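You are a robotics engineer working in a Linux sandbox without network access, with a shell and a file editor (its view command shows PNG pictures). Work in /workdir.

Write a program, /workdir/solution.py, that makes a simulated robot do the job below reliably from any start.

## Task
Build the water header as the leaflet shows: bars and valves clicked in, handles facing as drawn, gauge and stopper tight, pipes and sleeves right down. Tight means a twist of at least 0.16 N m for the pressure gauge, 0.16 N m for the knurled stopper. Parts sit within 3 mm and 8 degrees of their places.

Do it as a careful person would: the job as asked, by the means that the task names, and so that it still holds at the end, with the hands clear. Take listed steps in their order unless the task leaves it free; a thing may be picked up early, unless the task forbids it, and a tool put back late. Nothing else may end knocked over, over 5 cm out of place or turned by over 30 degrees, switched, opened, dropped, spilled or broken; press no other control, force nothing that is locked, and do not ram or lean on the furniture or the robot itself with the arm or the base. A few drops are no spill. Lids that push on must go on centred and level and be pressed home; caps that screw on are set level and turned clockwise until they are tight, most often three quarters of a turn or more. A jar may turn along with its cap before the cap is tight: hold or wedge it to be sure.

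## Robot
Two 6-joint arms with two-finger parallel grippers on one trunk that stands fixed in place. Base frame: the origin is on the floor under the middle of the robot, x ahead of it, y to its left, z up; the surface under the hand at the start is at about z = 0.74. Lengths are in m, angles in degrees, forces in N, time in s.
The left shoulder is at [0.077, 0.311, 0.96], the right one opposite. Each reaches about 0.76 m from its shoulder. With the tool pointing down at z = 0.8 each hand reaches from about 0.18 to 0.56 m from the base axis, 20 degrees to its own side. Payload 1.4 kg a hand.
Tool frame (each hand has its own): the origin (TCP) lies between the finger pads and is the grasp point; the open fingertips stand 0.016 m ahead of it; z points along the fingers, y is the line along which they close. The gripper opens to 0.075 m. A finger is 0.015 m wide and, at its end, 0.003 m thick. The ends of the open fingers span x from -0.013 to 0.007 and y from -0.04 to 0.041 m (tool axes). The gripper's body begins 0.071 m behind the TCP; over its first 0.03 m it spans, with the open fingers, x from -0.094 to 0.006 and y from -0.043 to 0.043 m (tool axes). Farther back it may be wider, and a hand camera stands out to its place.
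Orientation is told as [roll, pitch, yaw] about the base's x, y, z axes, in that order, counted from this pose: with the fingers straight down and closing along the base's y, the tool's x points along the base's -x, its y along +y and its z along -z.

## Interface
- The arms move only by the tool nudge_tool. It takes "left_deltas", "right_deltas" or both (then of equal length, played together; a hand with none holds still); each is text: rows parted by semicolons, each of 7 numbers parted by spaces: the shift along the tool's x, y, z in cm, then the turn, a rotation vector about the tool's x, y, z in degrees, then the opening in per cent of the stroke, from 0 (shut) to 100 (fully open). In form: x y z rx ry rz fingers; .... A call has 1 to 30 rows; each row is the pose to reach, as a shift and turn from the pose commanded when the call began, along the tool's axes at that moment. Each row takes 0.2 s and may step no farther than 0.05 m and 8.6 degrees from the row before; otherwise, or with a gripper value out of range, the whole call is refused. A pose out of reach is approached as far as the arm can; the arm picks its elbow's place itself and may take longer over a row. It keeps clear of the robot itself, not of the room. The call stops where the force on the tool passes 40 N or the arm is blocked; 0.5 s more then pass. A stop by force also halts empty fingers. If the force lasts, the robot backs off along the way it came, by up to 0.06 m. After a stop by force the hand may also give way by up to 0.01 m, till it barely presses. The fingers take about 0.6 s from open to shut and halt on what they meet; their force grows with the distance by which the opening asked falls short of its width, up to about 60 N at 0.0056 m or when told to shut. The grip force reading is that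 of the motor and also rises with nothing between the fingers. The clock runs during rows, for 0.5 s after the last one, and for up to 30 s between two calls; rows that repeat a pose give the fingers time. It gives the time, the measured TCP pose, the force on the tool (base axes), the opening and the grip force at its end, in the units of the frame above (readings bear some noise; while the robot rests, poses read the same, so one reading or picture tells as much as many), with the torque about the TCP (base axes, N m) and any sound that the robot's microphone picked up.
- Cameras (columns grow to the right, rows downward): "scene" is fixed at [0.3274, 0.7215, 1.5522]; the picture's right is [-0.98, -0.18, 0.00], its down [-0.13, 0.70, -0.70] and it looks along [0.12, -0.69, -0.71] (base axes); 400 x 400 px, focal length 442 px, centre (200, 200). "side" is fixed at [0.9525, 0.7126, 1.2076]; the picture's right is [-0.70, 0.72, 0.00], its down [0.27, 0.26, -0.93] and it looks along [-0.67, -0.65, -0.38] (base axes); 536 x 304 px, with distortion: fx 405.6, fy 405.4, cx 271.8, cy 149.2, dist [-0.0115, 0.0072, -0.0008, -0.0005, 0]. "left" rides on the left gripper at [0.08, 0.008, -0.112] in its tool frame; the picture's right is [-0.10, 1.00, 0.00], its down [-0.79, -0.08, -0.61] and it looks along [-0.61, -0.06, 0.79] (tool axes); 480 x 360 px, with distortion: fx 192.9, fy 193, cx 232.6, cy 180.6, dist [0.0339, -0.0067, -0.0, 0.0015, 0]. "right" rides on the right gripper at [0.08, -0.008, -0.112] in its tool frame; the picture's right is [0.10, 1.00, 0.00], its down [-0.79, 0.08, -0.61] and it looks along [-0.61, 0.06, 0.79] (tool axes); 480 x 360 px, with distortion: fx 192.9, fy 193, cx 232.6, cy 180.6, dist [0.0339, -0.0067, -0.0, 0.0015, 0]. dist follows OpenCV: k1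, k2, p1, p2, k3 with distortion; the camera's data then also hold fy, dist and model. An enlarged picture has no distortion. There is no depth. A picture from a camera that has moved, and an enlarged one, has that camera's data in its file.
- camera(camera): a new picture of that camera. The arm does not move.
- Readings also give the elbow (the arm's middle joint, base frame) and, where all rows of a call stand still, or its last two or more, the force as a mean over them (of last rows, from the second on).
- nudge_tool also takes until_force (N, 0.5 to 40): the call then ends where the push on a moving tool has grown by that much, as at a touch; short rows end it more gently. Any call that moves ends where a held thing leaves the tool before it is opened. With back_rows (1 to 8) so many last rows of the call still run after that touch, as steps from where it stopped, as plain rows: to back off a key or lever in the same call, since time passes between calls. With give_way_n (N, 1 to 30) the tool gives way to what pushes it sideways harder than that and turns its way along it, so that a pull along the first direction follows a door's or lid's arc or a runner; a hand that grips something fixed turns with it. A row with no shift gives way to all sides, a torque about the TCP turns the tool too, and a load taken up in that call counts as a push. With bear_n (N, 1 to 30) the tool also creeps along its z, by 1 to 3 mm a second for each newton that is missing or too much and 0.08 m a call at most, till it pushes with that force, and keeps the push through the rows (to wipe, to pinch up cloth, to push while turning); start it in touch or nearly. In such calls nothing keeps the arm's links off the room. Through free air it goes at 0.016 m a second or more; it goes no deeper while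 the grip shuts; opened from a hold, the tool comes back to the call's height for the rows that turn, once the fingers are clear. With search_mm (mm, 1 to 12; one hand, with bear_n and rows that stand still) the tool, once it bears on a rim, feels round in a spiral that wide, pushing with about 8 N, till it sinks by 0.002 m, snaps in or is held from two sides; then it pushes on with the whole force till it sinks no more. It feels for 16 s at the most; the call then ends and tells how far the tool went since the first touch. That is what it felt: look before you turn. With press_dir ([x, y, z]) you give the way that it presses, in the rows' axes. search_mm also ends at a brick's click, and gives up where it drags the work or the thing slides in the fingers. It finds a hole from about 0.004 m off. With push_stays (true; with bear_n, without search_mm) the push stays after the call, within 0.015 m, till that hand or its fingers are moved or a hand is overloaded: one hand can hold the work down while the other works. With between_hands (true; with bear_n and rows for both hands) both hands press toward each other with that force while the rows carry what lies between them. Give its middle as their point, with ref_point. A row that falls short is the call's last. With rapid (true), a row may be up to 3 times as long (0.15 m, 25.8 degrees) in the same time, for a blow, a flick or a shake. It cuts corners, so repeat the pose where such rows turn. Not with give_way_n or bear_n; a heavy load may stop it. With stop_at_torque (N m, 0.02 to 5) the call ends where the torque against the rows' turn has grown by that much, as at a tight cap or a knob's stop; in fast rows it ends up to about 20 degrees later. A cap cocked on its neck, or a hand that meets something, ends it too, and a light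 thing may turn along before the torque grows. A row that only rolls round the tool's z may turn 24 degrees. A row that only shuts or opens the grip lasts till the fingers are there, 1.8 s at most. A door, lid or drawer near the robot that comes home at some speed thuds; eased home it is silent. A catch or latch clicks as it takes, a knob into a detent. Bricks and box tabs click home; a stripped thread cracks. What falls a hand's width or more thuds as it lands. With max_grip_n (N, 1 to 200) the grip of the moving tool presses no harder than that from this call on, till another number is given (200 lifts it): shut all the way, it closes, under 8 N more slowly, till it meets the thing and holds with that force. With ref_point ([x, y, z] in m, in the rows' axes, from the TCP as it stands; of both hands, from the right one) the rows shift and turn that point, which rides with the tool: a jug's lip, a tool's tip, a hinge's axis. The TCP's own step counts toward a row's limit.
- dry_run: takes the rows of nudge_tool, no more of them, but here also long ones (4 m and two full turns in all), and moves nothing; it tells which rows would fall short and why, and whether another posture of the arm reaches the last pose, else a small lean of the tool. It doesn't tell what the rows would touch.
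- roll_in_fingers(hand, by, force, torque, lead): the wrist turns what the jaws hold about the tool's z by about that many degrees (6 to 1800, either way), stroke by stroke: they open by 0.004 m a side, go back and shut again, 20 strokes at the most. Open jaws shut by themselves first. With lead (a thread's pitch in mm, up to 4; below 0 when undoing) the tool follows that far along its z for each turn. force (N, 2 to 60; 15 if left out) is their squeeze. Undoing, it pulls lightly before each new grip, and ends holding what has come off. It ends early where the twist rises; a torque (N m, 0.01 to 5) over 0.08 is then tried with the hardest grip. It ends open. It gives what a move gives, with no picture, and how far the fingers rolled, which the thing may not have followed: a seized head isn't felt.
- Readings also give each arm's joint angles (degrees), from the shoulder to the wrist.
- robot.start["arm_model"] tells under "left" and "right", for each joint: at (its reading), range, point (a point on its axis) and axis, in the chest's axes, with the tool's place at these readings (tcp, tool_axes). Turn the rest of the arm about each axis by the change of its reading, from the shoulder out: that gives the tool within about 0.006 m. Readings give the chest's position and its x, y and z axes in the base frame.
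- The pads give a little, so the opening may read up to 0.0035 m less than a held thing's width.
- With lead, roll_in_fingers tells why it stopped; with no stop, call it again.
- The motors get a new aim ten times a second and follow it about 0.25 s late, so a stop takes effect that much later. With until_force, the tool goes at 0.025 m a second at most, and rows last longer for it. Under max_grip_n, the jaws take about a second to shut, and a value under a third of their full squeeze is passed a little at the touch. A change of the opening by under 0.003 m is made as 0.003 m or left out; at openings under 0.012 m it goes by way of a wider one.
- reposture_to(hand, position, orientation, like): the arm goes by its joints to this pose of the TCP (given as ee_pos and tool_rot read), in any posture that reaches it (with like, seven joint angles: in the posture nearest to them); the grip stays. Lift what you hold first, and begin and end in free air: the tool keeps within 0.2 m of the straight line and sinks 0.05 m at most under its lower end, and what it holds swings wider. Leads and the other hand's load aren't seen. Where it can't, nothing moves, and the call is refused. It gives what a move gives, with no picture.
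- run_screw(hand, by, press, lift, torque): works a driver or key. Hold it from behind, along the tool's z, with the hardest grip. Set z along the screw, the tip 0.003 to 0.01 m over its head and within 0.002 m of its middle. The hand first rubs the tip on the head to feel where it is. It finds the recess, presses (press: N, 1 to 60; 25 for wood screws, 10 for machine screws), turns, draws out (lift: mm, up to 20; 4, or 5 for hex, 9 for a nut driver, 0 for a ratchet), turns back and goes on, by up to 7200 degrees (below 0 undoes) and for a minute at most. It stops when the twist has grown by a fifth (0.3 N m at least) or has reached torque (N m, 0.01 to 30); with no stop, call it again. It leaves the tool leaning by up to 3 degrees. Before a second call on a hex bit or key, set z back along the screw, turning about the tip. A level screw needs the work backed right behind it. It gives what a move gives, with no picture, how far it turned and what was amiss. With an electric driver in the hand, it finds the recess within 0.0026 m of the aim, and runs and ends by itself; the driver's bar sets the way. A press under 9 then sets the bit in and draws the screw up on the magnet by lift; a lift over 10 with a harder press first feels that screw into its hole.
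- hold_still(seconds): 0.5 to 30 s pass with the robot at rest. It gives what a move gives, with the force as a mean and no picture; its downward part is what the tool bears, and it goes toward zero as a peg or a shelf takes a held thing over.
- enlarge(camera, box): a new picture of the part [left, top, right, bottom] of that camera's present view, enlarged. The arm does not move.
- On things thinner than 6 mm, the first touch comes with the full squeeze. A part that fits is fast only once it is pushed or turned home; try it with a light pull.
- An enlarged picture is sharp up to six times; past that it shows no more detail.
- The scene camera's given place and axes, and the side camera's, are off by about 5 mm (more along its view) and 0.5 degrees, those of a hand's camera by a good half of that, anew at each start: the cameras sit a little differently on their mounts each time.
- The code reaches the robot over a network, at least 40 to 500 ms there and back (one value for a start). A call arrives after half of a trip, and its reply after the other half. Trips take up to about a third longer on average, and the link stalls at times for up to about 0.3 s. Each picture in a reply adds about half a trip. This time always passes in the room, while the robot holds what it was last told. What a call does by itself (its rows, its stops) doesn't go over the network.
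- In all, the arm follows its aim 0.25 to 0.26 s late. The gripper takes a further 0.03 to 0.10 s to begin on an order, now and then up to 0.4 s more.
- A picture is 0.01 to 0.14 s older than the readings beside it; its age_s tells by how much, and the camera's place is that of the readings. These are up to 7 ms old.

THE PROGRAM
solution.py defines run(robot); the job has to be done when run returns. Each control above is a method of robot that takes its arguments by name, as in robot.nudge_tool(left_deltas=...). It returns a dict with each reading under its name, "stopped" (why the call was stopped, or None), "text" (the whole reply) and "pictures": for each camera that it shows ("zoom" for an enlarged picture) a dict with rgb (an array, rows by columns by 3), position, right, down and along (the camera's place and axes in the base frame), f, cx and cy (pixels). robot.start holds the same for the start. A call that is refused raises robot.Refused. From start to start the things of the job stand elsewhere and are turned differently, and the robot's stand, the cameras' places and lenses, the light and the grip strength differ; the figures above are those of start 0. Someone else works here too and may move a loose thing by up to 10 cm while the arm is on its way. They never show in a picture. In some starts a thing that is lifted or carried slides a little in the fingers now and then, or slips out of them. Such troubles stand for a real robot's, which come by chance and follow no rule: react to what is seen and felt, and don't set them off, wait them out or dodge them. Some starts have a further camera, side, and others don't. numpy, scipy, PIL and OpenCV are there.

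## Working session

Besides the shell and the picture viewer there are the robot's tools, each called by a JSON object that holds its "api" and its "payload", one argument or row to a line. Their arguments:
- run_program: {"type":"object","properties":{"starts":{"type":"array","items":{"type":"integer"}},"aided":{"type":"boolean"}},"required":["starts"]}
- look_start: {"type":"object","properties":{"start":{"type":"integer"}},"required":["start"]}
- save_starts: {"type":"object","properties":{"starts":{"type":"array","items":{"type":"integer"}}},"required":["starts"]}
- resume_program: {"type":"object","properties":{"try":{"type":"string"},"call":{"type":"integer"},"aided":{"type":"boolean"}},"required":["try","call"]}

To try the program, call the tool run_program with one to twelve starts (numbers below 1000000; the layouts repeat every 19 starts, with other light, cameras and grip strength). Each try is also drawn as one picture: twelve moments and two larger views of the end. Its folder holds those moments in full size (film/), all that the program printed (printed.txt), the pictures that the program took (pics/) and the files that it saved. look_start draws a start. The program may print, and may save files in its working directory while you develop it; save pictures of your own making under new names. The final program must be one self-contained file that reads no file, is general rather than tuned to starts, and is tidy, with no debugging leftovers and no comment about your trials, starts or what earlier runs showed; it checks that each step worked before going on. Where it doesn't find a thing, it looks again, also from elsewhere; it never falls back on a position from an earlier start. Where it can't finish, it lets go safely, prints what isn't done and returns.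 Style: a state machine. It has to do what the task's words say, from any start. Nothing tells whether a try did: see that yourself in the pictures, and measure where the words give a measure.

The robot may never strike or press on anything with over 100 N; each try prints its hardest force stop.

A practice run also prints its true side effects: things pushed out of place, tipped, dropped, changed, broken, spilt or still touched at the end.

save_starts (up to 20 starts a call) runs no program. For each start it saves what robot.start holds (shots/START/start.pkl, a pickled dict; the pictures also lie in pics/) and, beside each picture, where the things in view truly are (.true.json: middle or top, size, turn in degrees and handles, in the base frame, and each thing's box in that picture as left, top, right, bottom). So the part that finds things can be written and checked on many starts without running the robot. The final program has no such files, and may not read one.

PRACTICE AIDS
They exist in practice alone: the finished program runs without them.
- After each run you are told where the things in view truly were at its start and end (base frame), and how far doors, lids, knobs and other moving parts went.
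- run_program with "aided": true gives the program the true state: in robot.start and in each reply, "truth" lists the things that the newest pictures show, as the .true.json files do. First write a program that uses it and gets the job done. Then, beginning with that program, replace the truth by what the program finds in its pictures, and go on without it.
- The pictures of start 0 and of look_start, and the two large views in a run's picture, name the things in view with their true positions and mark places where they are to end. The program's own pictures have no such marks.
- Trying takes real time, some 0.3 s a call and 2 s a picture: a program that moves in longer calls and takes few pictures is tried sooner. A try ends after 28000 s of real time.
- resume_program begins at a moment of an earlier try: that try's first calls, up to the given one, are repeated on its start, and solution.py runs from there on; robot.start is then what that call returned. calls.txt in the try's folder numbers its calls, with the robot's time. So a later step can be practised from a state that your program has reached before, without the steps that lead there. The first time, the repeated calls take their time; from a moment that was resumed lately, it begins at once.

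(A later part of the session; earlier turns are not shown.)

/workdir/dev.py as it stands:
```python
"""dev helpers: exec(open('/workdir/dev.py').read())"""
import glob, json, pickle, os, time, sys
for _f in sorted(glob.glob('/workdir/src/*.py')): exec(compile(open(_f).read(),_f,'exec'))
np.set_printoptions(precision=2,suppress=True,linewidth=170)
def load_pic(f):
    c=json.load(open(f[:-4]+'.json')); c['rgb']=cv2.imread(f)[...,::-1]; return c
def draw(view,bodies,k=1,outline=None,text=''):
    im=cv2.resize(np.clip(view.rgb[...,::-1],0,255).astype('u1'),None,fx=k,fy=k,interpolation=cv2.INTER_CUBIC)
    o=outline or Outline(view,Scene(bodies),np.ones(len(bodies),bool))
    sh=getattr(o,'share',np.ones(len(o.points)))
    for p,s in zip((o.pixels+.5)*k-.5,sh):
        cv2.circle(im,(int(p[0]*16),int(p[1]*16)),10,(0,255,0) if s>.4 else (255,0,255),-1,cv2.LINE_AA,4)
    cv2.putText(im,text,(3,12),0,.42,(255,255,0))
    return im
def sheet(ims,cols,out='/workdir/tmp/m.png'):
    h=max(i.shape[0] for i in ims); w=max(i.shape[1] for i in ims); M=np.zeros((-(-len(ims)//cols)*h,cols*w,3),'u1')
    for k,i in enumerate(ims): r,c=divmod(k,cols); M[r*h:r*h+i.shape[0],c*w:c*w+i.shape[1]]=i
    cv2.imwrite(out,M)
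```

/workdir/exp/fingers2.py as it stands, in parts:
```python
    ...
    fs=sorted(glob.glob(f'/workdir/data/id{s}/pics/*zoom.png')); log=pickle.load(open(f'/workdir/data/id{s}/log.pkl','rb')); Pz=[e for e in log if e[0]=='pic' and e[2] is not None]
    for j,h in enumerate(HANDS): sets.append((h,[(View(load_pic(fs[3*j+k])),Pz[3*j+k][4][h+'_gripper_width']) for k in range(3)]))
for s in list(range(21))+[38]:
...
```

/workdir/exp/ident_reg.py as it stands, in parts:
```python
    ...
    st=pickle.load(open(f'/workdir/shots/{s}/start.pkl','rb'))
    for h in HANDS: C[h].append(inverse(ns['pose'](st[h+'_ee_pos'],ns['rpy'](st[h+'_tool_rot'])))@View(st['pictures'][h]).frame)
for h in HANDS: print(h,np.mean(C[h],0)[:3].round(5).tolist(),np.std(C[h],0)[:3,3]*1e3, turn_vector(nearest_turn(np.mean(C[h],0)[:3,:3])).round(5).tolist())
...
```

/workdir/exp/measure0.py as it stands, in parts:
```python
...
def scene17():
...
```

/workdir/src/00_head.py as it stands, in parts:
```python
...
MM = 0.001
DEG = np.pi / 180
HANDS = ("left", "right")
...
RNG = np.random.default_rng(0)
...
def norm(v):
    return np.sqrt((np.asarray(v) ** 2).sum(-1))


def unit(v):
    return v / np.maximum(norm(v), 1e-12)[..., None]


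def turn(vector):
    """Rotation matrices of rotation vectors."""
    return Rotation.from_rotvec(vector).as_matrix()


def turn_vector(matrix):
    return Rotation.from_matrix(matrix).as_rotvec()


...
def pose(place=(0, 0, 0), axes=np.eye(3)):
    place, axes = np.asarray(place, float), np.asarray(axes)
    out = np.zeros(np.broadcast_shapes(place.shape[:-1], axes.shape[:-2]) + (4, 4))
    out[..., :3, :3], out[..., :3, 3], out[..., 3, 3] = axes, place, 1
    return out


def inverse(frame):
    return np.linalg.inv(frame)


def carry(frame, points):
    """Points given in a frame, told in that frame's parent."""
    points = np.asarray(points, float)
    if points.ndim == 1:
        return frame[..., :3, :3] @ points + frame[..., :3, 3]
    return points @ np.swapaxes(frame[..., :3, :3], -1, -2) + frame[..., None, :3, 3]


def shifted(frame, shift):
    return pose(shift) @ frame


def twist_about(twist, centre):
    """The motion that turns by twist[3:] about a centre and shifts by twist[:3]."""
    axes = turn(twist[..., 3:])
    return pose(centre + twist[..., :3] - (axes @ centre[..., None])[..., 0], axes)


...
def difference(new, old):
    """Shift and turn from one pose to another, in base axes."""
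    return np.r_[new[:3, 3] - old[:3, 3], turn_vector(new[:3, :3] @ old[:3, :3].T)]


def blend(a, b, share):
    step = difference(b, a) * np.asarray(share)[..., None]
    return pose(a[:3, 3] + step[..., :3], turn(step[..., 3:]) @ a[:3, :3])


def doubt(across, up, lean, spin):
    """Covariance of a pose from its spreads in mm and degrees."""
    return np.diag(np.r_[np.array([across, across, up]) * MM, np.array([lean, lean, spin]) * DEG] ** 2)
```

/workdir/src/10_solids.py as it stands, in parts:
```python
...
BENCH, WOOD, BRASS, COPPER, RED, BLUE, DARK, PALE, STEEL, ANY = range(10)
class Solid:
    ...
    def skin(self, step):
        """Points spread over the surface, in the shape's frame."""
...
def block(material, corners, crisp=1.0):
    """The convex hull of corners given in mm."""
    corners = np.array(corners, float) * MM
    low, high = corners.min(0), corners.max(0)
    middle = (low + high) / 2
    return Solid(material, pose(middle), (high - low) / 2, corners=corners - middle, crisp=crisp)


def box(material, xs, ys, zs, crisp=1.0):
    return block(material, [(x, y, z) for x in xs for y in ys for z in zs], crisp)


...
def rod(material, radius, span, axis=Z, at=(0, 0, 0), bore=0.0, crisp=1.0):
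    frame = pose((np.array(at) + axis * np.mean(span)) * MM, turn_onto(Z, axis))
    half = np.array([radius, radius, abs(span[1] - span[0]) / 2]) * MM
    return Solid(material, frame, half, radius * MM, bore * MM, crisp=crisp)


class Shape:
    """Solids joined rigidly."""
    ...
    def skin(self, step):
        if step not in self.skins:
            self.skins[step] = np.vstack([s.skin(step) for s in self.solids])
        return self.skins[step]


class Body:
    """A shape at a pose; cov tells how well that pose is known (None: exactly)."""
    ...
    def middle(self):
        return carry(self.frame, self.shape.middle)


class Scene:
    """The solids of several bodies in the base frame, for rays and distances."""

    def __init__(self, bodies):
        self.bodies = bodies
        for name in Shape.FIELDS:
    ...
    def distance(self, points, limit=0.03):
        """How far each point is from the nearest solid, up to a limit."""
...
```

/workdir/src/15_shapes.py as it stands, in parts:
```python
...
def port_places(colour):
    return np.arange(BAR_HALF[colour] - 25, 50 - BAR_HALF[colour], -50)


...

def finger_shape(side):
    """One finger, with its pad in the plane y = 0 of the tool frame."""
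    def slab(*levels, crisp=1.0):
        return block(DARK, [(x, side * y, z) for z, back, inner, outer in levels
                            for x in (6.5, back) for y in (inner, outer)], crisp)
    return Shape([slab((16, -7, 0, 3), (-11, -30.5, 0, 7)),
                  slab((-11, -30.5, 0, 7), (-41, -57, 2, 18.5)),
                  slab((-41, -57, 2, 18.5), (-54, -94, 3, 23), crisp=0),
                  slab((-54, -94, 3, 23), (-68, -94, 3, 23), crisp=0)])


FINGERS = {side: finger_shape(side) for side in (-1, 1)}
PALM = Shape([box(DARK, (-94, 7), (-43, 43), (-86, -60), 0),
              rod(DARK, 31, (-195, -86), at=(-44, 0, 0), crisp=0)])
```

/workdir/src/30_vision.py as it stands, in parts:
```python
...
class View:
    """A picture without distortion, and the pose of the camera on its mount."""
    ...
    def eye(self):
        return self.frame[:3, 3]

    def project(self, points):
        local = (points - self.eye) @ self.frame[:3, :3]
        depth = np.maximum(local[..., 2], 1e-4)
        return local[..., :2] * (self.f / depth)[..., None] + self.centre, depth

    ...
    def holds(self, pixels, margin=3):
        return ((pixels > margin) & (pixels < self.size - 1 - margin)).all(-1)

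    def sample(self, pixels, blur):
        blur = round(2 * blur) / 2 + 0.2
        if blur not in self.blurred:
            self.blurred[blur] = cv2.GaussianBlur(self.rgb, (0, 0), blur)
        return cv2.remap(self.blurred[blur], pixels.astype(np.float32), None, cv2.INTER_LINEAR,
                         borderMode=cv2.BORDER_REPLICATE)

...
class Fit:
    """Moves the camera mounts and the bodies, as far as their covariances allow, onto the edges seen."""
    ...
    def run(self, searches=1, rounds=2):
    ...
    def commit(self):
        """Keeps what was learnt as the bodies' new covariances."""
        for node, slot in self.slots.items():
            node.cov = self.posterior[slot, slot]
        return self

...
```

```bash
cd /workdir
python3 - <<'E'
s=open('src/00_head.py').read()
s=s.replace('''    return Rotation.from_rotvec(vector).as_matrix()
''','''    angle = norm(vector)[..., None, None]
    skew = np.cross(np.eye(3), unit(vector)[..., None, :])
    return np.eye(3) + np.sin(angle) * skew + (1 - np.cos(angle)) * skew @ skew
''')
s=s.replace('''    return Rotation.from_matrix(matrix).as_rotvec()
''','''    return Rotation.from_matrix(matrix.reshape(-1, 3, 3)).as_rotvec().reshape(matrix.shape[:-1])


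def transposed(matrix):
    return np.swapaxes(matrix, -1, -2)
''')
s=s.replace("points @ np.swapaxes(frame[..., :3, :3], -1, -2)","points @ transposed(frame[..., :3, :3])")
s=s.replace('''    return np.r_[new[:3, 3] - old[:3, 3], turn_vector(new[:3, :3] @ old[:3, :3].T)]
''','''    return np.concatenate([(new - old)[..., :3, 3], turn_vector(new[..., :3, :3] @ transposed(old[..., :3, :3]))], -1)
''')
s=s.replace("def unit(v):\n    return v / np.maximum","def unit(v):\n    return np.asarray(v) / np.maximum")
s=s.replace('''def doubt(across''','''def twist_pose(twist):
    return pose(twist[..., :3], turn(twist[..., 3:]))


def doubt(across''')
s=s.rstrip()+'''


def turned_doubt(cov, axes):
    both = np.kron(np.eye(2), axes)
    return both @ cov @ both.T


'''
open('src/00_head.py','w').write(s)
s=open('src/15_shapes.py').read()
a=s.index("def finger_shape")
s=s[:a]+'''def finger_shape(side):
    """One finger, with its pad in the plane y = 0 of the tool frame."""
    levels = ((15.7, 5.4, -6.5, 0, 2.8), (-8, 4.7, -25.8, 0.3, 7.4), (-39, 6.3, -57.4, 3.3, 18.4),
              (-54, 6.5, -94, 3.3, 23), (-68, 6.5, -94, 3.3, 23))
    return Shape([block(DARK, [(x, side * y, z) for z, front, back, inner, outer in levels[i:i + 2]
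                               for x in (front, back) for y in (inner, outer)], float(i < 2)) for i in range(4)])


FINGERS = {side: finger_shape(side) for side in (-1, 1)}
PALM = Shape([box(DARK, (-94, 7), (-43, 43), (-86, -58), 0), rod(DARK, 31, (-195, -86), at=(-44, 0, 0), crisp=0)])
CAMERA_BOX = Shape([box(DARK, (-15, 98), (-20, 20), (-137, -119), 0)])
WRIST_MOTOR = Shape([rod(DARK, 34, (-98, 0), X, crisp=0), box(DARK, (-70, 35), (-35, 35), (-105, -25), 0)])
LINKS = [Shape([rod(PALE, 42, (-30, length + 30), crisp=0)]) for length in (264, 252)]
TRUNK = Shape([box(DARK, (-150, 150), (-420, 420), (780, 905), 0), rod(DARK, 45, (900, 1600), crisp=0)])


'''
open('src/15_shapes.py','w').write(s)
s=open('src/10_solids.py').read()
s=s.replace('''        return carry(self.frame, self.shape.middle)
''','''        return carry(self.frame, self.shape.middle)

    def put(self, frame):
        """Gives the body a new pose; its covariance turns with it."""
        if self.cov is not None:
            self.cov = turned_doubt(self.cov, frame[:3, :3] @ self.frame[:3, :3].T)
        self.frame = frame
''')
open('src/10_solids.py','w').write(s)
E
cat > src/20_arm.py <<'E'
# ---------------------------------------------------------------- arms

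SHOULDER = {"left": np.array([0.06, 0.3, 0.96]), "right": np.array([0.06, -0.3, 0.96])}
LENGTHS, OUTSET, BEND = np.array([0.264, 0.25224, 0.074]), 0.02, np.arctan2(0.06, 0.245)
WRIST_TO_TCP = np.array([0.044, 0, 0.1663])
LOWEST, HIGHEST = np.array([[-148, -88, 22, -88, -88, -118], [148, 118, 175, 88, 88, 118]]) * DEG
DRAG = np.array([0.42, 1.4, 0.8, 0.75, 0.7, 0.68]) * DEG
DOWN = np.diag([-1.0, 1, -1])
STROKE = 0.075
CAMERA = {"left": pose([0.08, 0.0078, -0.1115], turn([-0.49637, -0.54774, 1.60173])),
          "right": pose([0.08, -0.0078, -0.1106], turn([-0.53366, -0.48375, 1.41556]))}


def link_slopes(q):
    return np.cumsum(q[..., 1:4], -1) - [0, BEND, 0]


def link_frames(hand, q):
    """Frames of the upper arm, the forearm, the wrist and the tool for joint angles q."""
    swing, slopes = turn(q[..., :1] * Z), link_slopes(q)
    upper, fore, wrist = (swing @ turn(slopes[..., i, None] * Y) for i in range(3))
    shoulder = SHOULDER[hand] + OUTSET * swing[..., 0]
    elbow = shoulder + LENGTHS[0] * upper[..., 2]
    centre = elbow + LENGTHS[1] * fore[..., 2] + LENGTHS[2] * wrist[..., 2]
    tool = wrist @ turn(q[..., 4:5] * X) @ turn(q[..., 5:] * Z)
    return pose(shoulder, upper), pose(elbow, fore), pose(centre, wrist), pose(centre + tool @ WRIST_TO_TCP, tool)


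def tool_frame(hand, q):
    return link_frames(hand, q)[3]


def joint_angles(hand, frames):
    """Joint angles for tool frames; a frame out of reach gets a straight elbow, which is past its limit."""
    axes = frames[..., :3, :3]
    centre = frames[..., :3, 3] - axes @ WRIST_TO_TCP - SHOULDER[hand]
    swing = np.arctan2(centre[..., 1], centre[..., 0])
    axes = turn(-swing[..., None] * Z) @ axes
    pitch = np.arctan2(axes[..., 0, 2], axes[..., 2, 2]) % (2 * np.pi)
    out = norm(centre[..., :2]) - OUTSET - LENGTHS[2] * np.sin(pitch)
    up = centre[..., 2] - LENGTHS[2] * np.cos(pitch)
    upper, fore = LENGTHS[:2]
    elbow = np.arccos(np.clip((out ** 2 + up ** 2 - upper ** 2 - fore ** 2) / (2 * upper * fore), -1, 1))
    lift = np.arctan2(out, up) - np.arctan2(fore * np.sin(elbow), upper + fore * np.cos(elbow))
    return np.stack([swing, lift, elbow + BEND, pitch - lift - elbow - BEND,
                     np.arcsin(np.clip(-axes[..., 1, 2], -1, 1)), np.arctan2(axes[..., 1, 0], axes[..., 1, 1])], -1)


def slack(q):
    """How far the joints are from their nearest limit."""
    return np.minimum(q - LOWEST, HIGHEST - q).min(-1)


def leaning(place, azimuth, tilt):
    """A tool frame whose fingers lean from straight down by tilt, towards an azimuth."""
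    return pose(place, turn(np.multiply.outer(azimuth, Z)) @ turn(np.multiply.outer(-tilt, Y)) @ DOWN)


class Calibration:
    """A Kalman filter for how the true hand differs from the motors' readings.

    Its state: a twist of the arm's base, the joints' offsets and slopes, the links' sag,
    a twist at the tool, and a second one there that fades as the arm moves on.
    """

    SPREAD = np.r_[np.array([8, 8, 2]) * MM, np.array([0.3, 0.3, 0.3]) * DEG, [2 * DEG] * 6, [0.5 * DEG] * 9,
                   [1.5 * MM] * 3, [0.3 * DEG] * 3, [1.6 * MM] * 3, [0.3 * DEG] * 3]
    MIDDLE = np.array([0, 30, 80, 30, 0, 0]) * DEG

    def __init__(self, hand):
        self.hand, self.state, self.cov = hand, 0 * self.SPREAD, np.diag(self.SPREAD ** 2)

    def errors(self, q, state):
        out = state[..., 6:12] + state[..., 12:18] * (q - self.MIDDLE)
        out[..., 1:4] += state[..., 18:21] * (np.sin(link_slopes(q)) - 0.5)
        return out

    def ends(self, state):
        return twist_about(state[..., :6], SHOULDER[self.hand]), twist_pose(state[..., 21:27] + state[..., 27:])

    def frame(self, q, state=None):
        state = self.state if state is None else state
        base, tool = self.ends(state)
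        return base @ tool_frame(self.hand, q + self.errors(q, state)) @ tool

    def joints(self, frames):
        """The readings at which the hand truly is at these frames."""
        base, tool = self.ends(self.state)
        true = joint_angles(self.hand, inverse(base) @ frames @ inverse(tool))
        q = true - self.errors(true - self.state[6:12], self.state)
        q[..., 2] = np.where(true[..., 2] < BEND + 6 * DEG, 0, q[..., 2])
        return q

    def slope(self, q):
        moved = self.frame(q, self.state + 1e-5 * np.eye(len(self.state)))
        out = difference(moved, self.frame(q)).T / 1e-5
        out[:3] += np.cross(out[3:].T, self.frame(q)[:3, :3] @ PALM.middle).T
        return out

    def doubt(self, q):
        slope = self.slope(q)
        return slope @ self.cov @ slope.T + doubt(0.4, 0.4, 0.1, 0.1)

    def fade(self, travel):
        keep = np.r_[np.ones(27), [np.exp(-travel / (25 * DEG))] * 6]
        self.state = self.state * keep
        self.cov = self.cov * np.outer(keep, keep) + np.diag((1 - keep ** 2) * self.SPREAD ** 2)

    def loosen(self, times):
        self.cov[27:, 27:] += np.diag((times * self.SPREAD[27:]) ** 2)

    def learn(self, q, twist, cov):
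        """Takes in a fit that moved the palm by a twist and left this covariance."""
        before = self.doubt(q)
        gain = self.cov @ self.slope(q).T @ np.linalg.inv(before)
        self.state = self.state + gain @ twist
        self.cov = self.cov - 0.97 * gain @ (before - cov) @ gain.T


def probe_points():
    """Rows of point and radius that stand for the palm, and for the links in their own frames."""
    palm = PALM.solids[0].skin(11 * MM)
    motor = [(-0.044, 0, z, 0.036) for z in (-0.105, -0.135, -0.165)]
    bracket = [(x, 0, -0.122, 0.014) for x in (0, 0.02, 0.04, 0.06)] + [(0.085, 0, -0.123, 0.024)]
    links = [[(0, 0, z, 0.045) for z in np.linspace(0.1, 0.26, 3)], [(0, 0, z, 0.045) for z in np.linspace(0, 0.25, 6)],
             [(-0.04, 0, 0, 0.04), (-0.07, 0, 0, 0.04), (-0.04, 0, -0.05, 0.04)]]
    return [np.array(rows) for rows in links] + [np.vstack([np.c_[palm, [4 * MM] * len(palm)], motor, bracket])]


def finger_points():
    tip, rest = (np.vstack([s.skin(step * MM) for s in solids])
                 for solids, step in ((FINGERS[1].solids[:1], 5), (FINGERS[1].solids[1:], 10)))
    points = np.vstack([tip, rest])
    return np.c_[points, np.clip(-0.05 * points[:, 2], 0, 3 * MM)]


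PROBES, FINGER_PROBES = probe_points(), finger_points()


class Arm:
    """One arm: its readings, the pose last commanded, and where its hand truly is."""

    def __init__(self, hand, reply):
        self.hand, self.model, self.camera = hand, Calibration(hand), CAMERA[hand]
        self.palm = Body("palm", PALM, pose(), doubt(1, 1, 1, 1))
        self.fingers = [Body("finger", FINGERS[side], pose(), holder=self.palm) for side in (-1, 1)]
        self.limbs = [Body("limb", shape, pose()) for shape in LINKS + [WRIST_MOTOR, CAMERA_BOX]]
        self.held, self.grasp, self.q = None, None, None
        self.read(reply)
        self.sent, self.opening = self.reading, self.width

    @property
    def frame(self):
        return self.palm.frame

    @property
    def bodies(self):
        return [self.palm] + self.fingers + self.limbs

    def read(self, reply):
        axes = Rotation.from_euler("xyz", reply[self.hand + "_tool_rot"], degrees=True).as_matrix() @ DOWN
        self.width, self.force = reply[self.hand + "_gripper_width"], np.array(reply[self.hand + "_ft_force"])
        self.take(pose(reply[self.hand + "_ee_pos"], axes))

    def take(self, reading):
        q = joint_angles(self.hand, reading)
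        if self.q is not None:
            self.model.fade(abs(q - self.q).max())
        self.reading, self.q = reading, q
        self.arrange(self.model.frame(q))

    def arrange(self, frame):
        """Puts the hand at a frame, with all that rides on it."""
        self.palm.frame = frame
        gap = self.width + (2 * MM if self.held else 0)
        for side, finger in zip((-1, 1), self.fingers):
            finger.frame = frame @ pose(side * gap / 2 * Y)
        for limb, place in zip(self.limbs, link_frames(self.hand, joint_angles(self.hand, frame))):
            limb.frame = place
        if self.held:
            self.held.put(frame @ inverse(self.grasp))

    def hold(self, part):
        self.held, part.holder, self.grasp = part, self.palm, inverse(part.frame) @ self.frame

    def let_go(self):
        if self.held:
            self.held.holder = None
        self.held = None

    def probes(self, frames, opening, load=None):
        """Points and radii that stand for the arm at these tool frames, with a load given in tool axes."""
        fingers = [np.c_[(FINGER_PROBES[:, :3] + opening / 2 * Y) * [1, side, 1], FINGER_PROBES[:, 3]] for side in (-1, 1)]
        hand = np.vstack([PROBES[3]] + fingers + ([] if load is None else [np.c_[load, 0 * load[:, 0]]]))
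        groups = zip(link_frames(self.hand, joint_angles(self.hand, frames))[:3] + (frames,), PROBES[:3] + [hand])
        points, radii = zip(*((carry(frame, rows[:, :3]), rows[:, 3]) for frame, rows in groups))
        return np.concatenate(points, -2), np.concatenate(radii)

    def load(self):
        return carry(inverse(self.grasp), self.held.shape.skin(8 * MM)) if self.held else None

    def commands(self, path):
        """Tool poses to command so that the dragging joints follow a path of readings."""
        way, out, last = np.zeros(6), [], self.q
        for q in path:
            moving = abs(q - last) > 0.15 * DEG
            way, last = np.where(moving, np.sign(q - last), way), np.where(moving, q, last)
            out.append(np.clip(q + way * DRAG, LOWEST - [0, 0, 3 * DEG, 0, 0, 0] + DEG, HIGHEST - DEG))
        return tool_frame(self.hand, np.array(out))

    def rows(self, poses):
        """The text of rows for commanded poses."""
        steps = inverse(self.sent) @ poses
        numbers = np.c_[100 * steps[:, :3, 3], turn_vector(steps[:, :3, :3]) / DEG,
                        np.full(len(steps), np.clip(100 * self.opening / STROKE, 0, 100))]
        return ";".join(" ".join("%.3f" % n for n in row) for row in numbers)

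    def paced(self, poses):
        """The same poses, with more put between wherever a step is too long for a row."""
        out, last = [], self.sent
        for frame in poses:
            step = difference(frame, last)
            count = int(max(norm(step[:3]) / 0.048, norm(step[3:]) / (8.2 * DEG))) + 1
            out.extend(blend(last, frame, np.arange(1, count + 1) / count))
            last = frame
        return np.array(out)


E
python3 - <<'E'
exec(open('/workdir/dev.py').read())
st=pickle.load(open('/workdir/shots/14/start.pkl','rb'))
for h in HANDS:
    a=Arm(h,st); print(a.q/DEG, st[h+'_joint angles'], difference(a.frame,a.reading)*1e3, np.sqrt(np.diag(a.model.doubt(a.q)))*[1e3,1e3,1e3,57,57,57])
    a.model.state=RNG.normal(size=33)*a.model.SPREAD; print((a.model.joints(a.model.frame(a.q))-a.q)/DEG)
    t=time.time(); p,r=a.probes(np.array([a.frame]*100),.04); print(p.shape,time.time()-t,len(PROBES[3]),len(FINGER_PROBES))
print(np.allclose(turn([.1,.2,.3]),Rotation.from_rotvec([.1,.2,.3]).as_matrix()))
E
```

```text
[30.18  5.86 91.29 83.26 -0.69 29.38] [-30.2, 5.9, 0.0, 91.3, 83.3, 90.7, -29.4] [ 0.  0.  0.  0. -0.  0.] [12.17 13.1  13.55  2.52  3.24  2.89]
[-0.01  0.    0.   -0.    0.   -0.  ]
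(100, 1282, 3) 0.005210161209106445 426 422
[40.35  9.69 83.16 86.79 -0.6  39.45] [40.4, 9.7, 0.0, 83.1, 86.9, 89.4, 39.4] [-0. -0.  0. -0.  0. -0.] [12.83 13.17 13.91  2.78  3.01  2.9 ]
[-0.    0.   -0.   -0.01  0.   -0.  ]
(100, 1282, 3) 0.004719972610473633 426 422
True
```

```bash
cd /workdir; cat > src/45_cell.py <<'E'
# ---------------------------------------------------------------- moving and looking

class Setback(Exception):
    """A step went wrong in a way that a new attempt may mend."""


class Cell:
    """The robot's two arms, and what is known of the things round them."""

    def __init__(self, robot):
        self.robot = robot
        self.arms = [Arm(hand, robot.start) for hand in HANDS]
        self.bench = Body("bench", BENCH_TOP, pose(BENCH_Z * Z))
        self.things = [self.bench, Body("trunk", TRUNK, pose())]
        self.stopped, self.text = None, ""

    def other(self, arm):
        return self.arms[arm is self.arms[0]]

    def obstacles(self, arm, without=(), with_other=True):
        bodies = [b for b in self.things if b is not arm.held and b not in without]
        return Scene(bodies + (self.other(arm).bodies if with_other else []))

    # ---- moving

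    def call(self, control, **arguments):
        reply = getattr(self.robot, control)(**arguments)
        for arm in self.arms:
            arm.read(reply)
        self.stopped, self.text = reply["stopped"], reply["text"]

    def command(self, arm, poses, **options):
        """Plays commanded poses. After a stop, or a control that steers by itself, the arm's aim isn't known."""
        poses = arm.paced(poses)
        for start in range(0, len(poses), 30):
            part = poses[start:start + 30]
            self.call("nudge_tool", **{arm.hand + "_deltas": arm.rows(part)}, **options)
            arm.sent = part[-1]
            if self.stopped or "bear_n" in options:
                arm.sent, arm.astray = arm.reading, True
            if self.stopped:
                return

    def follow(self, arm, path, **options):
        """Moves along a path of joint readings."""
        poses = arm.commands(path)
        self.command(arm, np.concatenate([poses, poses[-1:]]), **options)

    def glide(self, arm, *frames, step=12 * MM, **options):
        """Moves the true hand in straight lines through frames."""
        path, last = [], arm.frame
        for frame in frames:
            gap = difference(frame, last)
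            count = int(max(norm(gap[:3]), 0.2 * norm(gap[3:])) / step) + 1
            path.extend(blend(last, frame, np.arange(1, count + 1) / count))
            last = frame
        self.follow(arm, arm.model.joints(np.array(path)), **options)

    def grip(self, arm, opening, force=200):
        arm.opening = opening
        self.command(arm, [arm.sent], max_grip_n=force)

    def regain_aim(self, arm):
        """Gives the arm an absolute aim where it stands."""
        angles = Rotation.from_matrix(arm.reading[:3, :3] @ DOWN).as_euler("xyz", degrees=True)
        aim = arm.reading
        self.call("reposture_to", hand=arm.hand, position=aim[:3, 3].tolist(), orientation=angles.tolist())
        arm.sent, arm.astray = aim, False

    def travel(self, arm, frame):
        """Moves the hand to a frame by a way that keeps clear of everything."""
        if arm.astray:
            self.regain_aim(arm)
        path = Router(arm, self.obstacles(arm)).route(arm.q, arm.model.joints(frame))
        if path is None:
            raise Setback("no free way for the %s arm" % arm.hand)
        self.follow(arm, path)
        if self.stopped:
            raise Setback("the %s arm was stopped on its way" % arm.hand)

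    # ---- looking

    def snap(self, arm, box=None):
        if box is None:
            picture = self.robot.camera(camera=arm.hand)["pictures"][arm.hand]
        else:
            picture = self.robot.enlarge(camera=arm.hand, box=box)["pictures"]["zoom"]
        view = View(picture, arm.palm)
        arm.take(view.frame @ inverse(CAMERA[arm.hand]))
        view.frame = arm.frame @ arm.camera
        return view

    def fit(self, arm, view, searches=1, wanted=None):
        """Fits the hands and the things to a view, and keeps what is learnt."""
        before = [each.palm.middle for each in self.arms], [each.frame for each in self.arms]
        for each in self.arms:
            each.palm.cov = each.model.doubt(each.q)
        other = self.other(arm)
        bodies = self.things + arm.bodies[:3] + other.bodies
        fit = Fit([view], bodies, self.things if wanted is None else wanted).run(searches).commit()
        for each, middle, frame in zip(self.arms, *before):
            if each.palm in fit.slots:
                if each.held:
                    each.hold(each.held)
                each.model.learn(each.q, np.r_[each.palm.middle - middle, difference(each.frame, frame)[3:]], each.palm.cov)
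                each.arrange(each.model.frame(each.q))
        return fit

    def look(self, arm, points=None, searches=1):
        """Takes a picture with a hand's camera, and an enlarged one of some points."""
        view = self.snap(arm)
        self.fit(arm, view, searches)
        box = None if points is None else view.box_round(points)
        if box:
            self.fit(arm, self.snap(arm, box), 0)
        return view

    def calibrate_camera(self, arm, views):
        """Finds where the camera sits on the hand, from views of the fingers at several openings."""
        mount = Body("camera", CAMERA_BOX, CAMERA[arm.hand] @ pose(-CAMERA_BOX.middle), doubt(3, 4.5, 0.25, 0.25))
        for searches in (2, 0):
            for view, width in views:
                fingers = [Body("finger", FINGERS[side], pose(side * width / 2 * Y)) for side in (-1, 1)]
                view.mount, view.frame = mount, mount.frame @ pose(CAMERA_BOX.middle)
                Fit([view], fingers + [Body("palm", PALM, pose())]).run(searches).commit()
                mount.cov = mount.cov * 1.5
                searches = 0
        arm.camera = view.frame
        return min(finger.support for finger in fingers)


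E
cat > src/40_plan.py <<'E'
# ---------------------------------------------------------------- ways and grasps

def clearances(arm, frames, opening, scene, load=None):
    """For each tool frame, the least room between the arm and the scene (30 mm at most)."""
    out = [np.zeros(0)]
    for start in range(0, len(frames), 200):
        points, radii = arm.probes(frames[start:start + 200], opening, load)
        wide = radii > 10 * MM
        out.append(np.minimum((scene.distance(points[:, wide], 0.075) - radii[wide]).min(1),
                              (scene.distance(points[:, ~wide], 0.034) - radii[~wide]).min(1)))
    return np.minimum(np.concatenate(out), 0.03)


class Router:
    """Finds a path of joint readings that keeps an arm and its load clear of a scene."""

    ROOM = 22 * MM

    def __init__(self, arm, scene):
        self.arm, self.scene, self.load = arm, scene, arm.load()
        self.opening = max(arm.width, arm.opening)

    def room(self, path):
        return clearances(self.arm, self.arm.model.frame(path), self.opening, self.scene, self.load)

    def raised(self, q, height):
        """The highest of a few poses straight above q that is within reach."""
        frames = shifted(self.arm.model.frame(q), np.outer([1, 0.7, 0.4], height * Z))
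        return next((p for p in self.arm.model.joints(frames) if slack(p) > 2 * DEG), q)

    def leg(self, a, b):
        frames = tool_frame(self.arm.hand, np.linspace(a, b, 9))
        steps = difference(frames[1:], frames[:-1])
        length = np.maximum(norm(steps[:, :3]), 0.3 * norm(steps[:, 3:])).sum()
        return np.linspace(a, b, int(length / 0.011) + 2)[1:]

    def candidates(self, start, goal):
        yield []
        for first, second in ((0.04, 0.04), (0.09, 0.04), (0.04, 0.09), (0.1, 0.1), (0.17, 0.17)):
            yield [self.raised(start, first), self.raised(goal, second)]
        for i in range(40):
            ends = [self.raised(q, RNG.uniform(0.02, 0.12)) for q in (start, goal)]
            middle = np.mean(ends, 0) - np.array([0, 15, 0, 0, 0, 0]) * DEG + RNG.normal(size=6) * (8 + i / 2) * DEG
            if slack(middle) > 3 * DEG:
                yield [ends[0], middle, ends[1]]

    def route(self, start, goal):
        ends = self.room(np.array([start, goal]))
        best, least = None, 12 * MM
        for stops in self.candidates(start, goal):
            stops = [start] + stops + [goal]
            path = np.vstack([self.leg(a, b) for a, b in zip(stops, stops[1:])])
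            index = np.arange(len(path))
            needed = np.minimum(self.ROOM, np.minimum(ends[0] + 2 * MM * index, ends[1] + 2 * MM * index[::-1]) - MM)
            room = self.room(path)
            lack = (needed - room).max()
            if lack < least and (room > np.minimum(needed, 8 * MM) - 2 * MM).all():
                best, least = self.thinned(path, room), lack
            if least <= 0:
                break
        return best

    @staticmethod
    def thinned(path, room):
        """Fewer, longer rows where there is room; short ones near things and at the end."""
        chosen = [len(path) - 1]
        while chosen[-1] > 0:
            near = room[max(chosen[-1] - 6, 0):chosen[-1] + 4].min()
            chosen.append(max(chosen[-1] - int(np.clip(near / (7 * MM), 1, min(4, len(chosen)))), 0))
        return path[chosen[::-1]]


class Grips:
    """The ways to hold a shape: tool frames in its frame, the widths held, and a cost for each.

    Grips of one family differ only by a turn about the shape's z.
    """

    def __init__(self, shape, rings):
        frames, self.width, self.cost, self.family = (np.concatenate(column) for column in zip(*rings))
        own, free = Scene([Body("part", shape, pose())]), np.zeros(len(frames), bool)
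        for width in np.unique(self.width):
            rows = self.width == width
            points = np.vstack([(FINGER_PROBES[:, :3] + (width / 2 + MM) * Y) * [1, side, 1] for side in (-1, 1)])
            gaps = own.distance(carry(frames[rows], np.vstack([points, PROBES[3][:, :3]])), 0.04)
            beside = own.distance(carry(frames[rows] @ pose(-4 * MM * X), points[::2]), 0.01).min(1)
            behind = own.distance(carry(frames[rows] @ pose(3 * MM * (X + Z)), points[::2]), 0.01).min(1)
            free[rows] = (gaps[:, :len(points)].min(1) > 0) & (gaps[:, len(points):] > PROBES[3][:, 3] + 3 * MM).all(1)
            self.cost[rows] += 1.0 * (np.minimum(beside, behind) < 0)
        self.frames, self.width, self.cost = frames[free], self.width[free], self.cost[free]
        self.family = np.unique(self.family[free], axis=0, return_inverse=True)[1].ravel()


def ring(centre, width, depth, cost=0.0, azimuths=range(0, 360, 15), axes=np.eye(3)):
    """Grips round an axis through a centre (mm), which comes to lie depth ahead of the TCP."""
    azimuth, tilt = (a.ravel() for a in np.meshgrid(np.array(azimuths), np.arange(-172.5, 181, 7.5)))
    frames = (pose(np.array(centre) * MM, axes) @ leaning(np.zeros(3), azimuth * DEG, tilt * DEG)
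              @ pose(np.array([4 - depth / 4, 0, -depth]) * MM))
    same = np.ones(len(frames))
    return frames, width * MM * same, cost * same, np.c_[tilt, np.outer(same, np.r_[centre, depth, width])]


def bar_grips(colour):
    across, upright = (90, 270), turn(90 * DEG * X)
    rings = [ring((0, y, 3), 28, 3, abs(y - 8) / 40, across) for y in (-22, 8, 38)]
    rings += [ring((0, y, 22), 23, 9, 0.5 + abs(y - 8) / 40) for y in port_places(colour) if y < 50]
    rings += [ring((0, 10 if colour == BLUE else -22, 0), 28, 0, 0.3, across, turn(90 * DEG * Y))]
    return Grips(BARS[colour], rings)


VALVE_RINGS = [ring((0, 0, 41), 23, 3), ring((0, 0, 44), 23, 9, 0.3), ring((0, 0, 31), 23.5, 3, 0.2),
               ring((0, 0, 58), 11, 7, 1.0)]
PIPE_RINGS = [ring((0, 0, 40), 15.5, 0), ring((0, 0, 58), 15.5, 3, 0.3), ring((0, 0, 22), 15.5, 3, 0.3)]
GRIPS = {SLEEVE: Grips(SLEEVE, [ring((0, 0, z), 18.5, 9, 0.1 * abs(z - 8)) for z in (5, 8, 11)]),
         STOPPER: Grips(STOPPER, [ring((0, 0, 23), 27.5, depth, depth / 20) for depth in (3, 9)]),
         GAUGE: Grips(GAUGE, [ring((0, 0, 31), 44, depth, depth / 20) for depth in (2, 8)])}
for _colour in (RED, BLUE):
    GRIPS[BARS[_colour]] = bar_grips(_colour)
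    GRIPS[VALVES[_colour]] = Grips(VALVES[_colour], VALVE_RINGS)
    GRIPS[PIPES[_colour]] = Grips(PIPES[_colour], PIPE_RINGS)

JAW_ROOM, BACK_OFF = 16 * MM, 35 * MM


def grasp_costs(arm, frame, grips, chosen, scene, lift):
    """What it costs to hold a part at a frame by each of the chosen grips; infinite where it can't be done."""
    costs, rows = np.full(len(grips.cost), np.inf), np.nonzero(chosen)[0]
    tools = frame @ grips.frames[rows]
    backed = tools @ pose(-BACK_OFF * Z)
    free = np.min([slack(arm.model.joints(f)) for f in (tools, backed, shifted(tools, lift * Z))], 0)
    keep = (free > 4 * DEG) & (tools[:, 2, 2] < 0.3)
    for width in np.unique(grips.width[rows[keep]]):
        some = np.nonzero(keep & (grips.width[rows] == width))[0]
        room = clearances(arm, tools[some], width + JAW_ROOM, scene)
        some, room = some[room > 0], room[room > 0]
        room = np.minimum(room, clearances(arm, backed[some], width + JAW_ROOM, scene))
        cost = (np.clip(1 - room / (9 * MM), 0, 1) ** 2 * 4 + np.clip(1 - free[some] / (20 * DEG), 0, 1) ** 2 * 3
                + 0.8 * (1 + tools[some, 2, 2]) + 0.3 * abs(arm.model.joints(tools[some])[:, 4:]).sum(1))
        costs[rows[some]] = np.where(room > 0, cost, np.inf)
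    return costs


E
python3 - <<'E'
s=open('/workdir/src/20_arm.py').read()
s=s.replace("self.sent, self.opening = self.reading, self.width","self.sent, self.astray, self.opening = self.reading, True, self.width")
open('/workdir/src/20_arm.py','w').write(s)
s=open('/workdir/src/30_vision.py').read()
s=s.replace('''    def sample(self''','''    def box_round(self, points):
        """A box of the picture's proportions that holds some points, or None if they aren't in view."""
        pixels = self.project(np.asarray(points))[0]
        if not self.holds(pixels.mean(0), 10):
            return None
        low, high = pixels.min(0) - 8, pixels.max(0) + 8
        half = self.size / 2 * np.clip(((high - low) / self.size).max(), 1 / 5, 0.7)
        middle = np.clip((low + high) / 2, half + 1, self.size - half - 1)
        return [int(n) for n in np.r_[middle - half, middle + half]]

    def sample(self''')
s=s.replace("            node.cov = self.posterior[slot, slot]\n","            node.cov = self.posterior[slot, slot] + 0.02 * (node.cov - self.posterior[slot, slot])\n")
open('/workdir/src/30_vision.py','w').write(s)
E
cat > exp/t_plan.py <<'E'
import time; t=time.time()
exec(open('/workdir/exp/measure0.py').read().split("if __name__")[0]); print('load',time.time()-t,{k:len(g.cost) for k,g in enumerate(GRIPS.values())})
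class R: start=pickle.load(open('/workdir/shots/17/start.pkl','rb'))
c=Cell(R); B=scene17(); c.things+=B[1:]; board=B[1]
def desc(T): z=T[:3,2]; return 'az %4.0f tilt %3.0f camz %3.0f'%(np.arctan2(z[1],z[0])/DEG,np.arccos(-z[2])/DEG,T[2,0]/DEG)
for col,name in((RED,'hot water bar'),(BLUE,'cold water bar')):
    part=[b for b in B if b.name==name][0]; g=GRIPS[part.shape]; goal=board.frame@pose(np.array([BAR_ROW[col],0,BAR_SEAT[col]+14])*MM)
    for arm in c.arms:
        t=time.time(); sc=c.obstacles(arm,[part],False); a=grasp_costs(arm,part.frame,g,g.cost<9,sc,.04); b=grasp_costs(arm,goal,g,g.cost<9,sc,.04)
        tot=a+b+g.cost; print(name,arm.hand,np.isfinite(a).sum(),np.isfinite(b).sum(),np.isfinite(tot).sum(),round(time.time()-t,2))
        for i in np.argsort(b+g.cost)[:4]: print('   goal',round(b[i],2),g.cost[i],g.frames[i][:3,3]/MM,desc(goal@g.frames[i]),arm.model.joints(goal@g.frames[i])/DEG)
        for i in np.argsort(tot)[:2]: print('   both',round(tot[i],2),g.frames[i][:3,3]/MM,desc(part.frame@g.frames[i]),desc(goal@g.frames[i]))
E
python3 exp/t_plan.py
```

```text
load 16.08229899406433 {0: 3456, 1: 2304, 2: 2304, 3: 383, 4: 1734, 5: 3072, 6: 550, 7: 1734, 8: 3072}
hot water bar left 128 1 0 0.09
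   goal 1.42 1.55 [-3.63  6.38 29.6 ] az   45 tilt  45 camz  41 [-35.98  74.99  38.63  57.47 -44.3  102.66]
   goal inf 1.55 [ 7.79  5.5  20.25] az  150 tilt  90 camz -57 [ -22.91   97.05    0.    159.19   -7.09 -180.  ]
   goal inf 1.55 [ 8.69  7.67 20.25] az  165 tilt  90 camz -57 [-19.43  97.04   0.   159.2    4.43 180.  ]
   goal inf 1.55 [ 9.   10.   20.25] az  180 tilt  90 camz -57 [-15.99  97.11   0.   159.13  15.99 180.  ]
   both inf [  0.   -18.39   0.45] az  -82 tilt 173 camz   7 az  -90 tilt 173 camz   7
   both inf [ -0.   -25.61   0.45] az   98 tilt 173 camz   7 az   90 tilt 173 camz   7
hot water bar right 0 0 0 0.02
   goal inf 0.75 [  0.   -18.39   0.45] az  -90 tilt 173 camz   7 [ 32.43 123.05   0.   219.15   6.32  57.34]
   goal inf 0.75 [ -0.   -25.61   0.45] az   90 tilt 173 camz   7 [  35.11  122.65    0.   -132.09   -6.13 -125.34]
   goal inf 0.75 [  0.   -18.08   0.94] az  -90 tilt 165 camz  15 [ 34.11 122.32   0.   215.37  12.37  54.96]
   goal inf 0.75 [ -0.   -25.92   0.94] az   90 tilt 165 camz  15 [  33.46  123.43    0.   -128.79  -12.47 -124.38]
   both inf [  0.   -18.39   0.45] az  -82 tilt 173 camz   7 az  -90 tilt 173 camz   7
   both inf [ -0.   -25.61   0.45] az   98 tilt 173 camz   7 az   90 tilt 173 camz   7
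cold water bar left 18 149 0 0.1
   goal 0.37 0.0 [ 0.   11.61  5.55] az  -90 tilt   8 camz  -7 [-26.65  62.13  54.77  59.72   6.7   63.15]
   goal 0.44 0.0 [ 0.   11.92  5.06] az  -90 tilt  15 camz -15 [-24.29  58.07  62.52  53.12  13.65  64.96]
   goal 0.52 0.0 [ 0.   12.15  4.53] az  -90 tilt  23 camz -22 [-21.85  55.13  68.76  47.35  20.81  66.54]
   goal 0.61 0.0 [ 0.   12.31  3.97] az  -90 tilt  30 camz -29 [-19.37  53.15  73.88  42.13  28.15  67.91]
   both inf [  0.   -18.39   0.45] az   -8 tilt  90 camz   0 az  -90 tilt 173 camz   7
   both inf [ -0.   -25.61   0.45] az  -23 tilt  90 camz  -0 az   90 tilt 173 camz   7
cold water bar right 0 5 0 0.02
   goal 1.03 0.0 [-0.    3.64  2.25] az   90 tilt  52 camz -45 [ 32.17  64.18  62.88  18.18 -42.19 -44.06]
   goal 0.59 0.75 [ -0.  -26.4   3.4] az   90 tilt  38 camz -35 [ 32.96  66.62  50.52  40.2  -30.71 -50.74]
   goal 1.43 0.0 [-0.   3.6  3.4] az   90 tilt  38 camz -35 [ 35.57  73.12  37.69  45.13 -29.68 -47.97]
   goal 0.69 0.75 [ -0.   -26.42   2.82] az   90 tilt  45 camz -41 [ 31.12  62.84  61.16  28.67 -37.25 -49.51]
   both inf [  0.   -18.39   0.45] az   -8 tilt  90 camz   0 az  -90 tilt 173 camz   7
   both inf [ -0.   -25.61   0.45] az  -23 tilt  90 camz  -0 az   90 tilt 173 camz   7
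```

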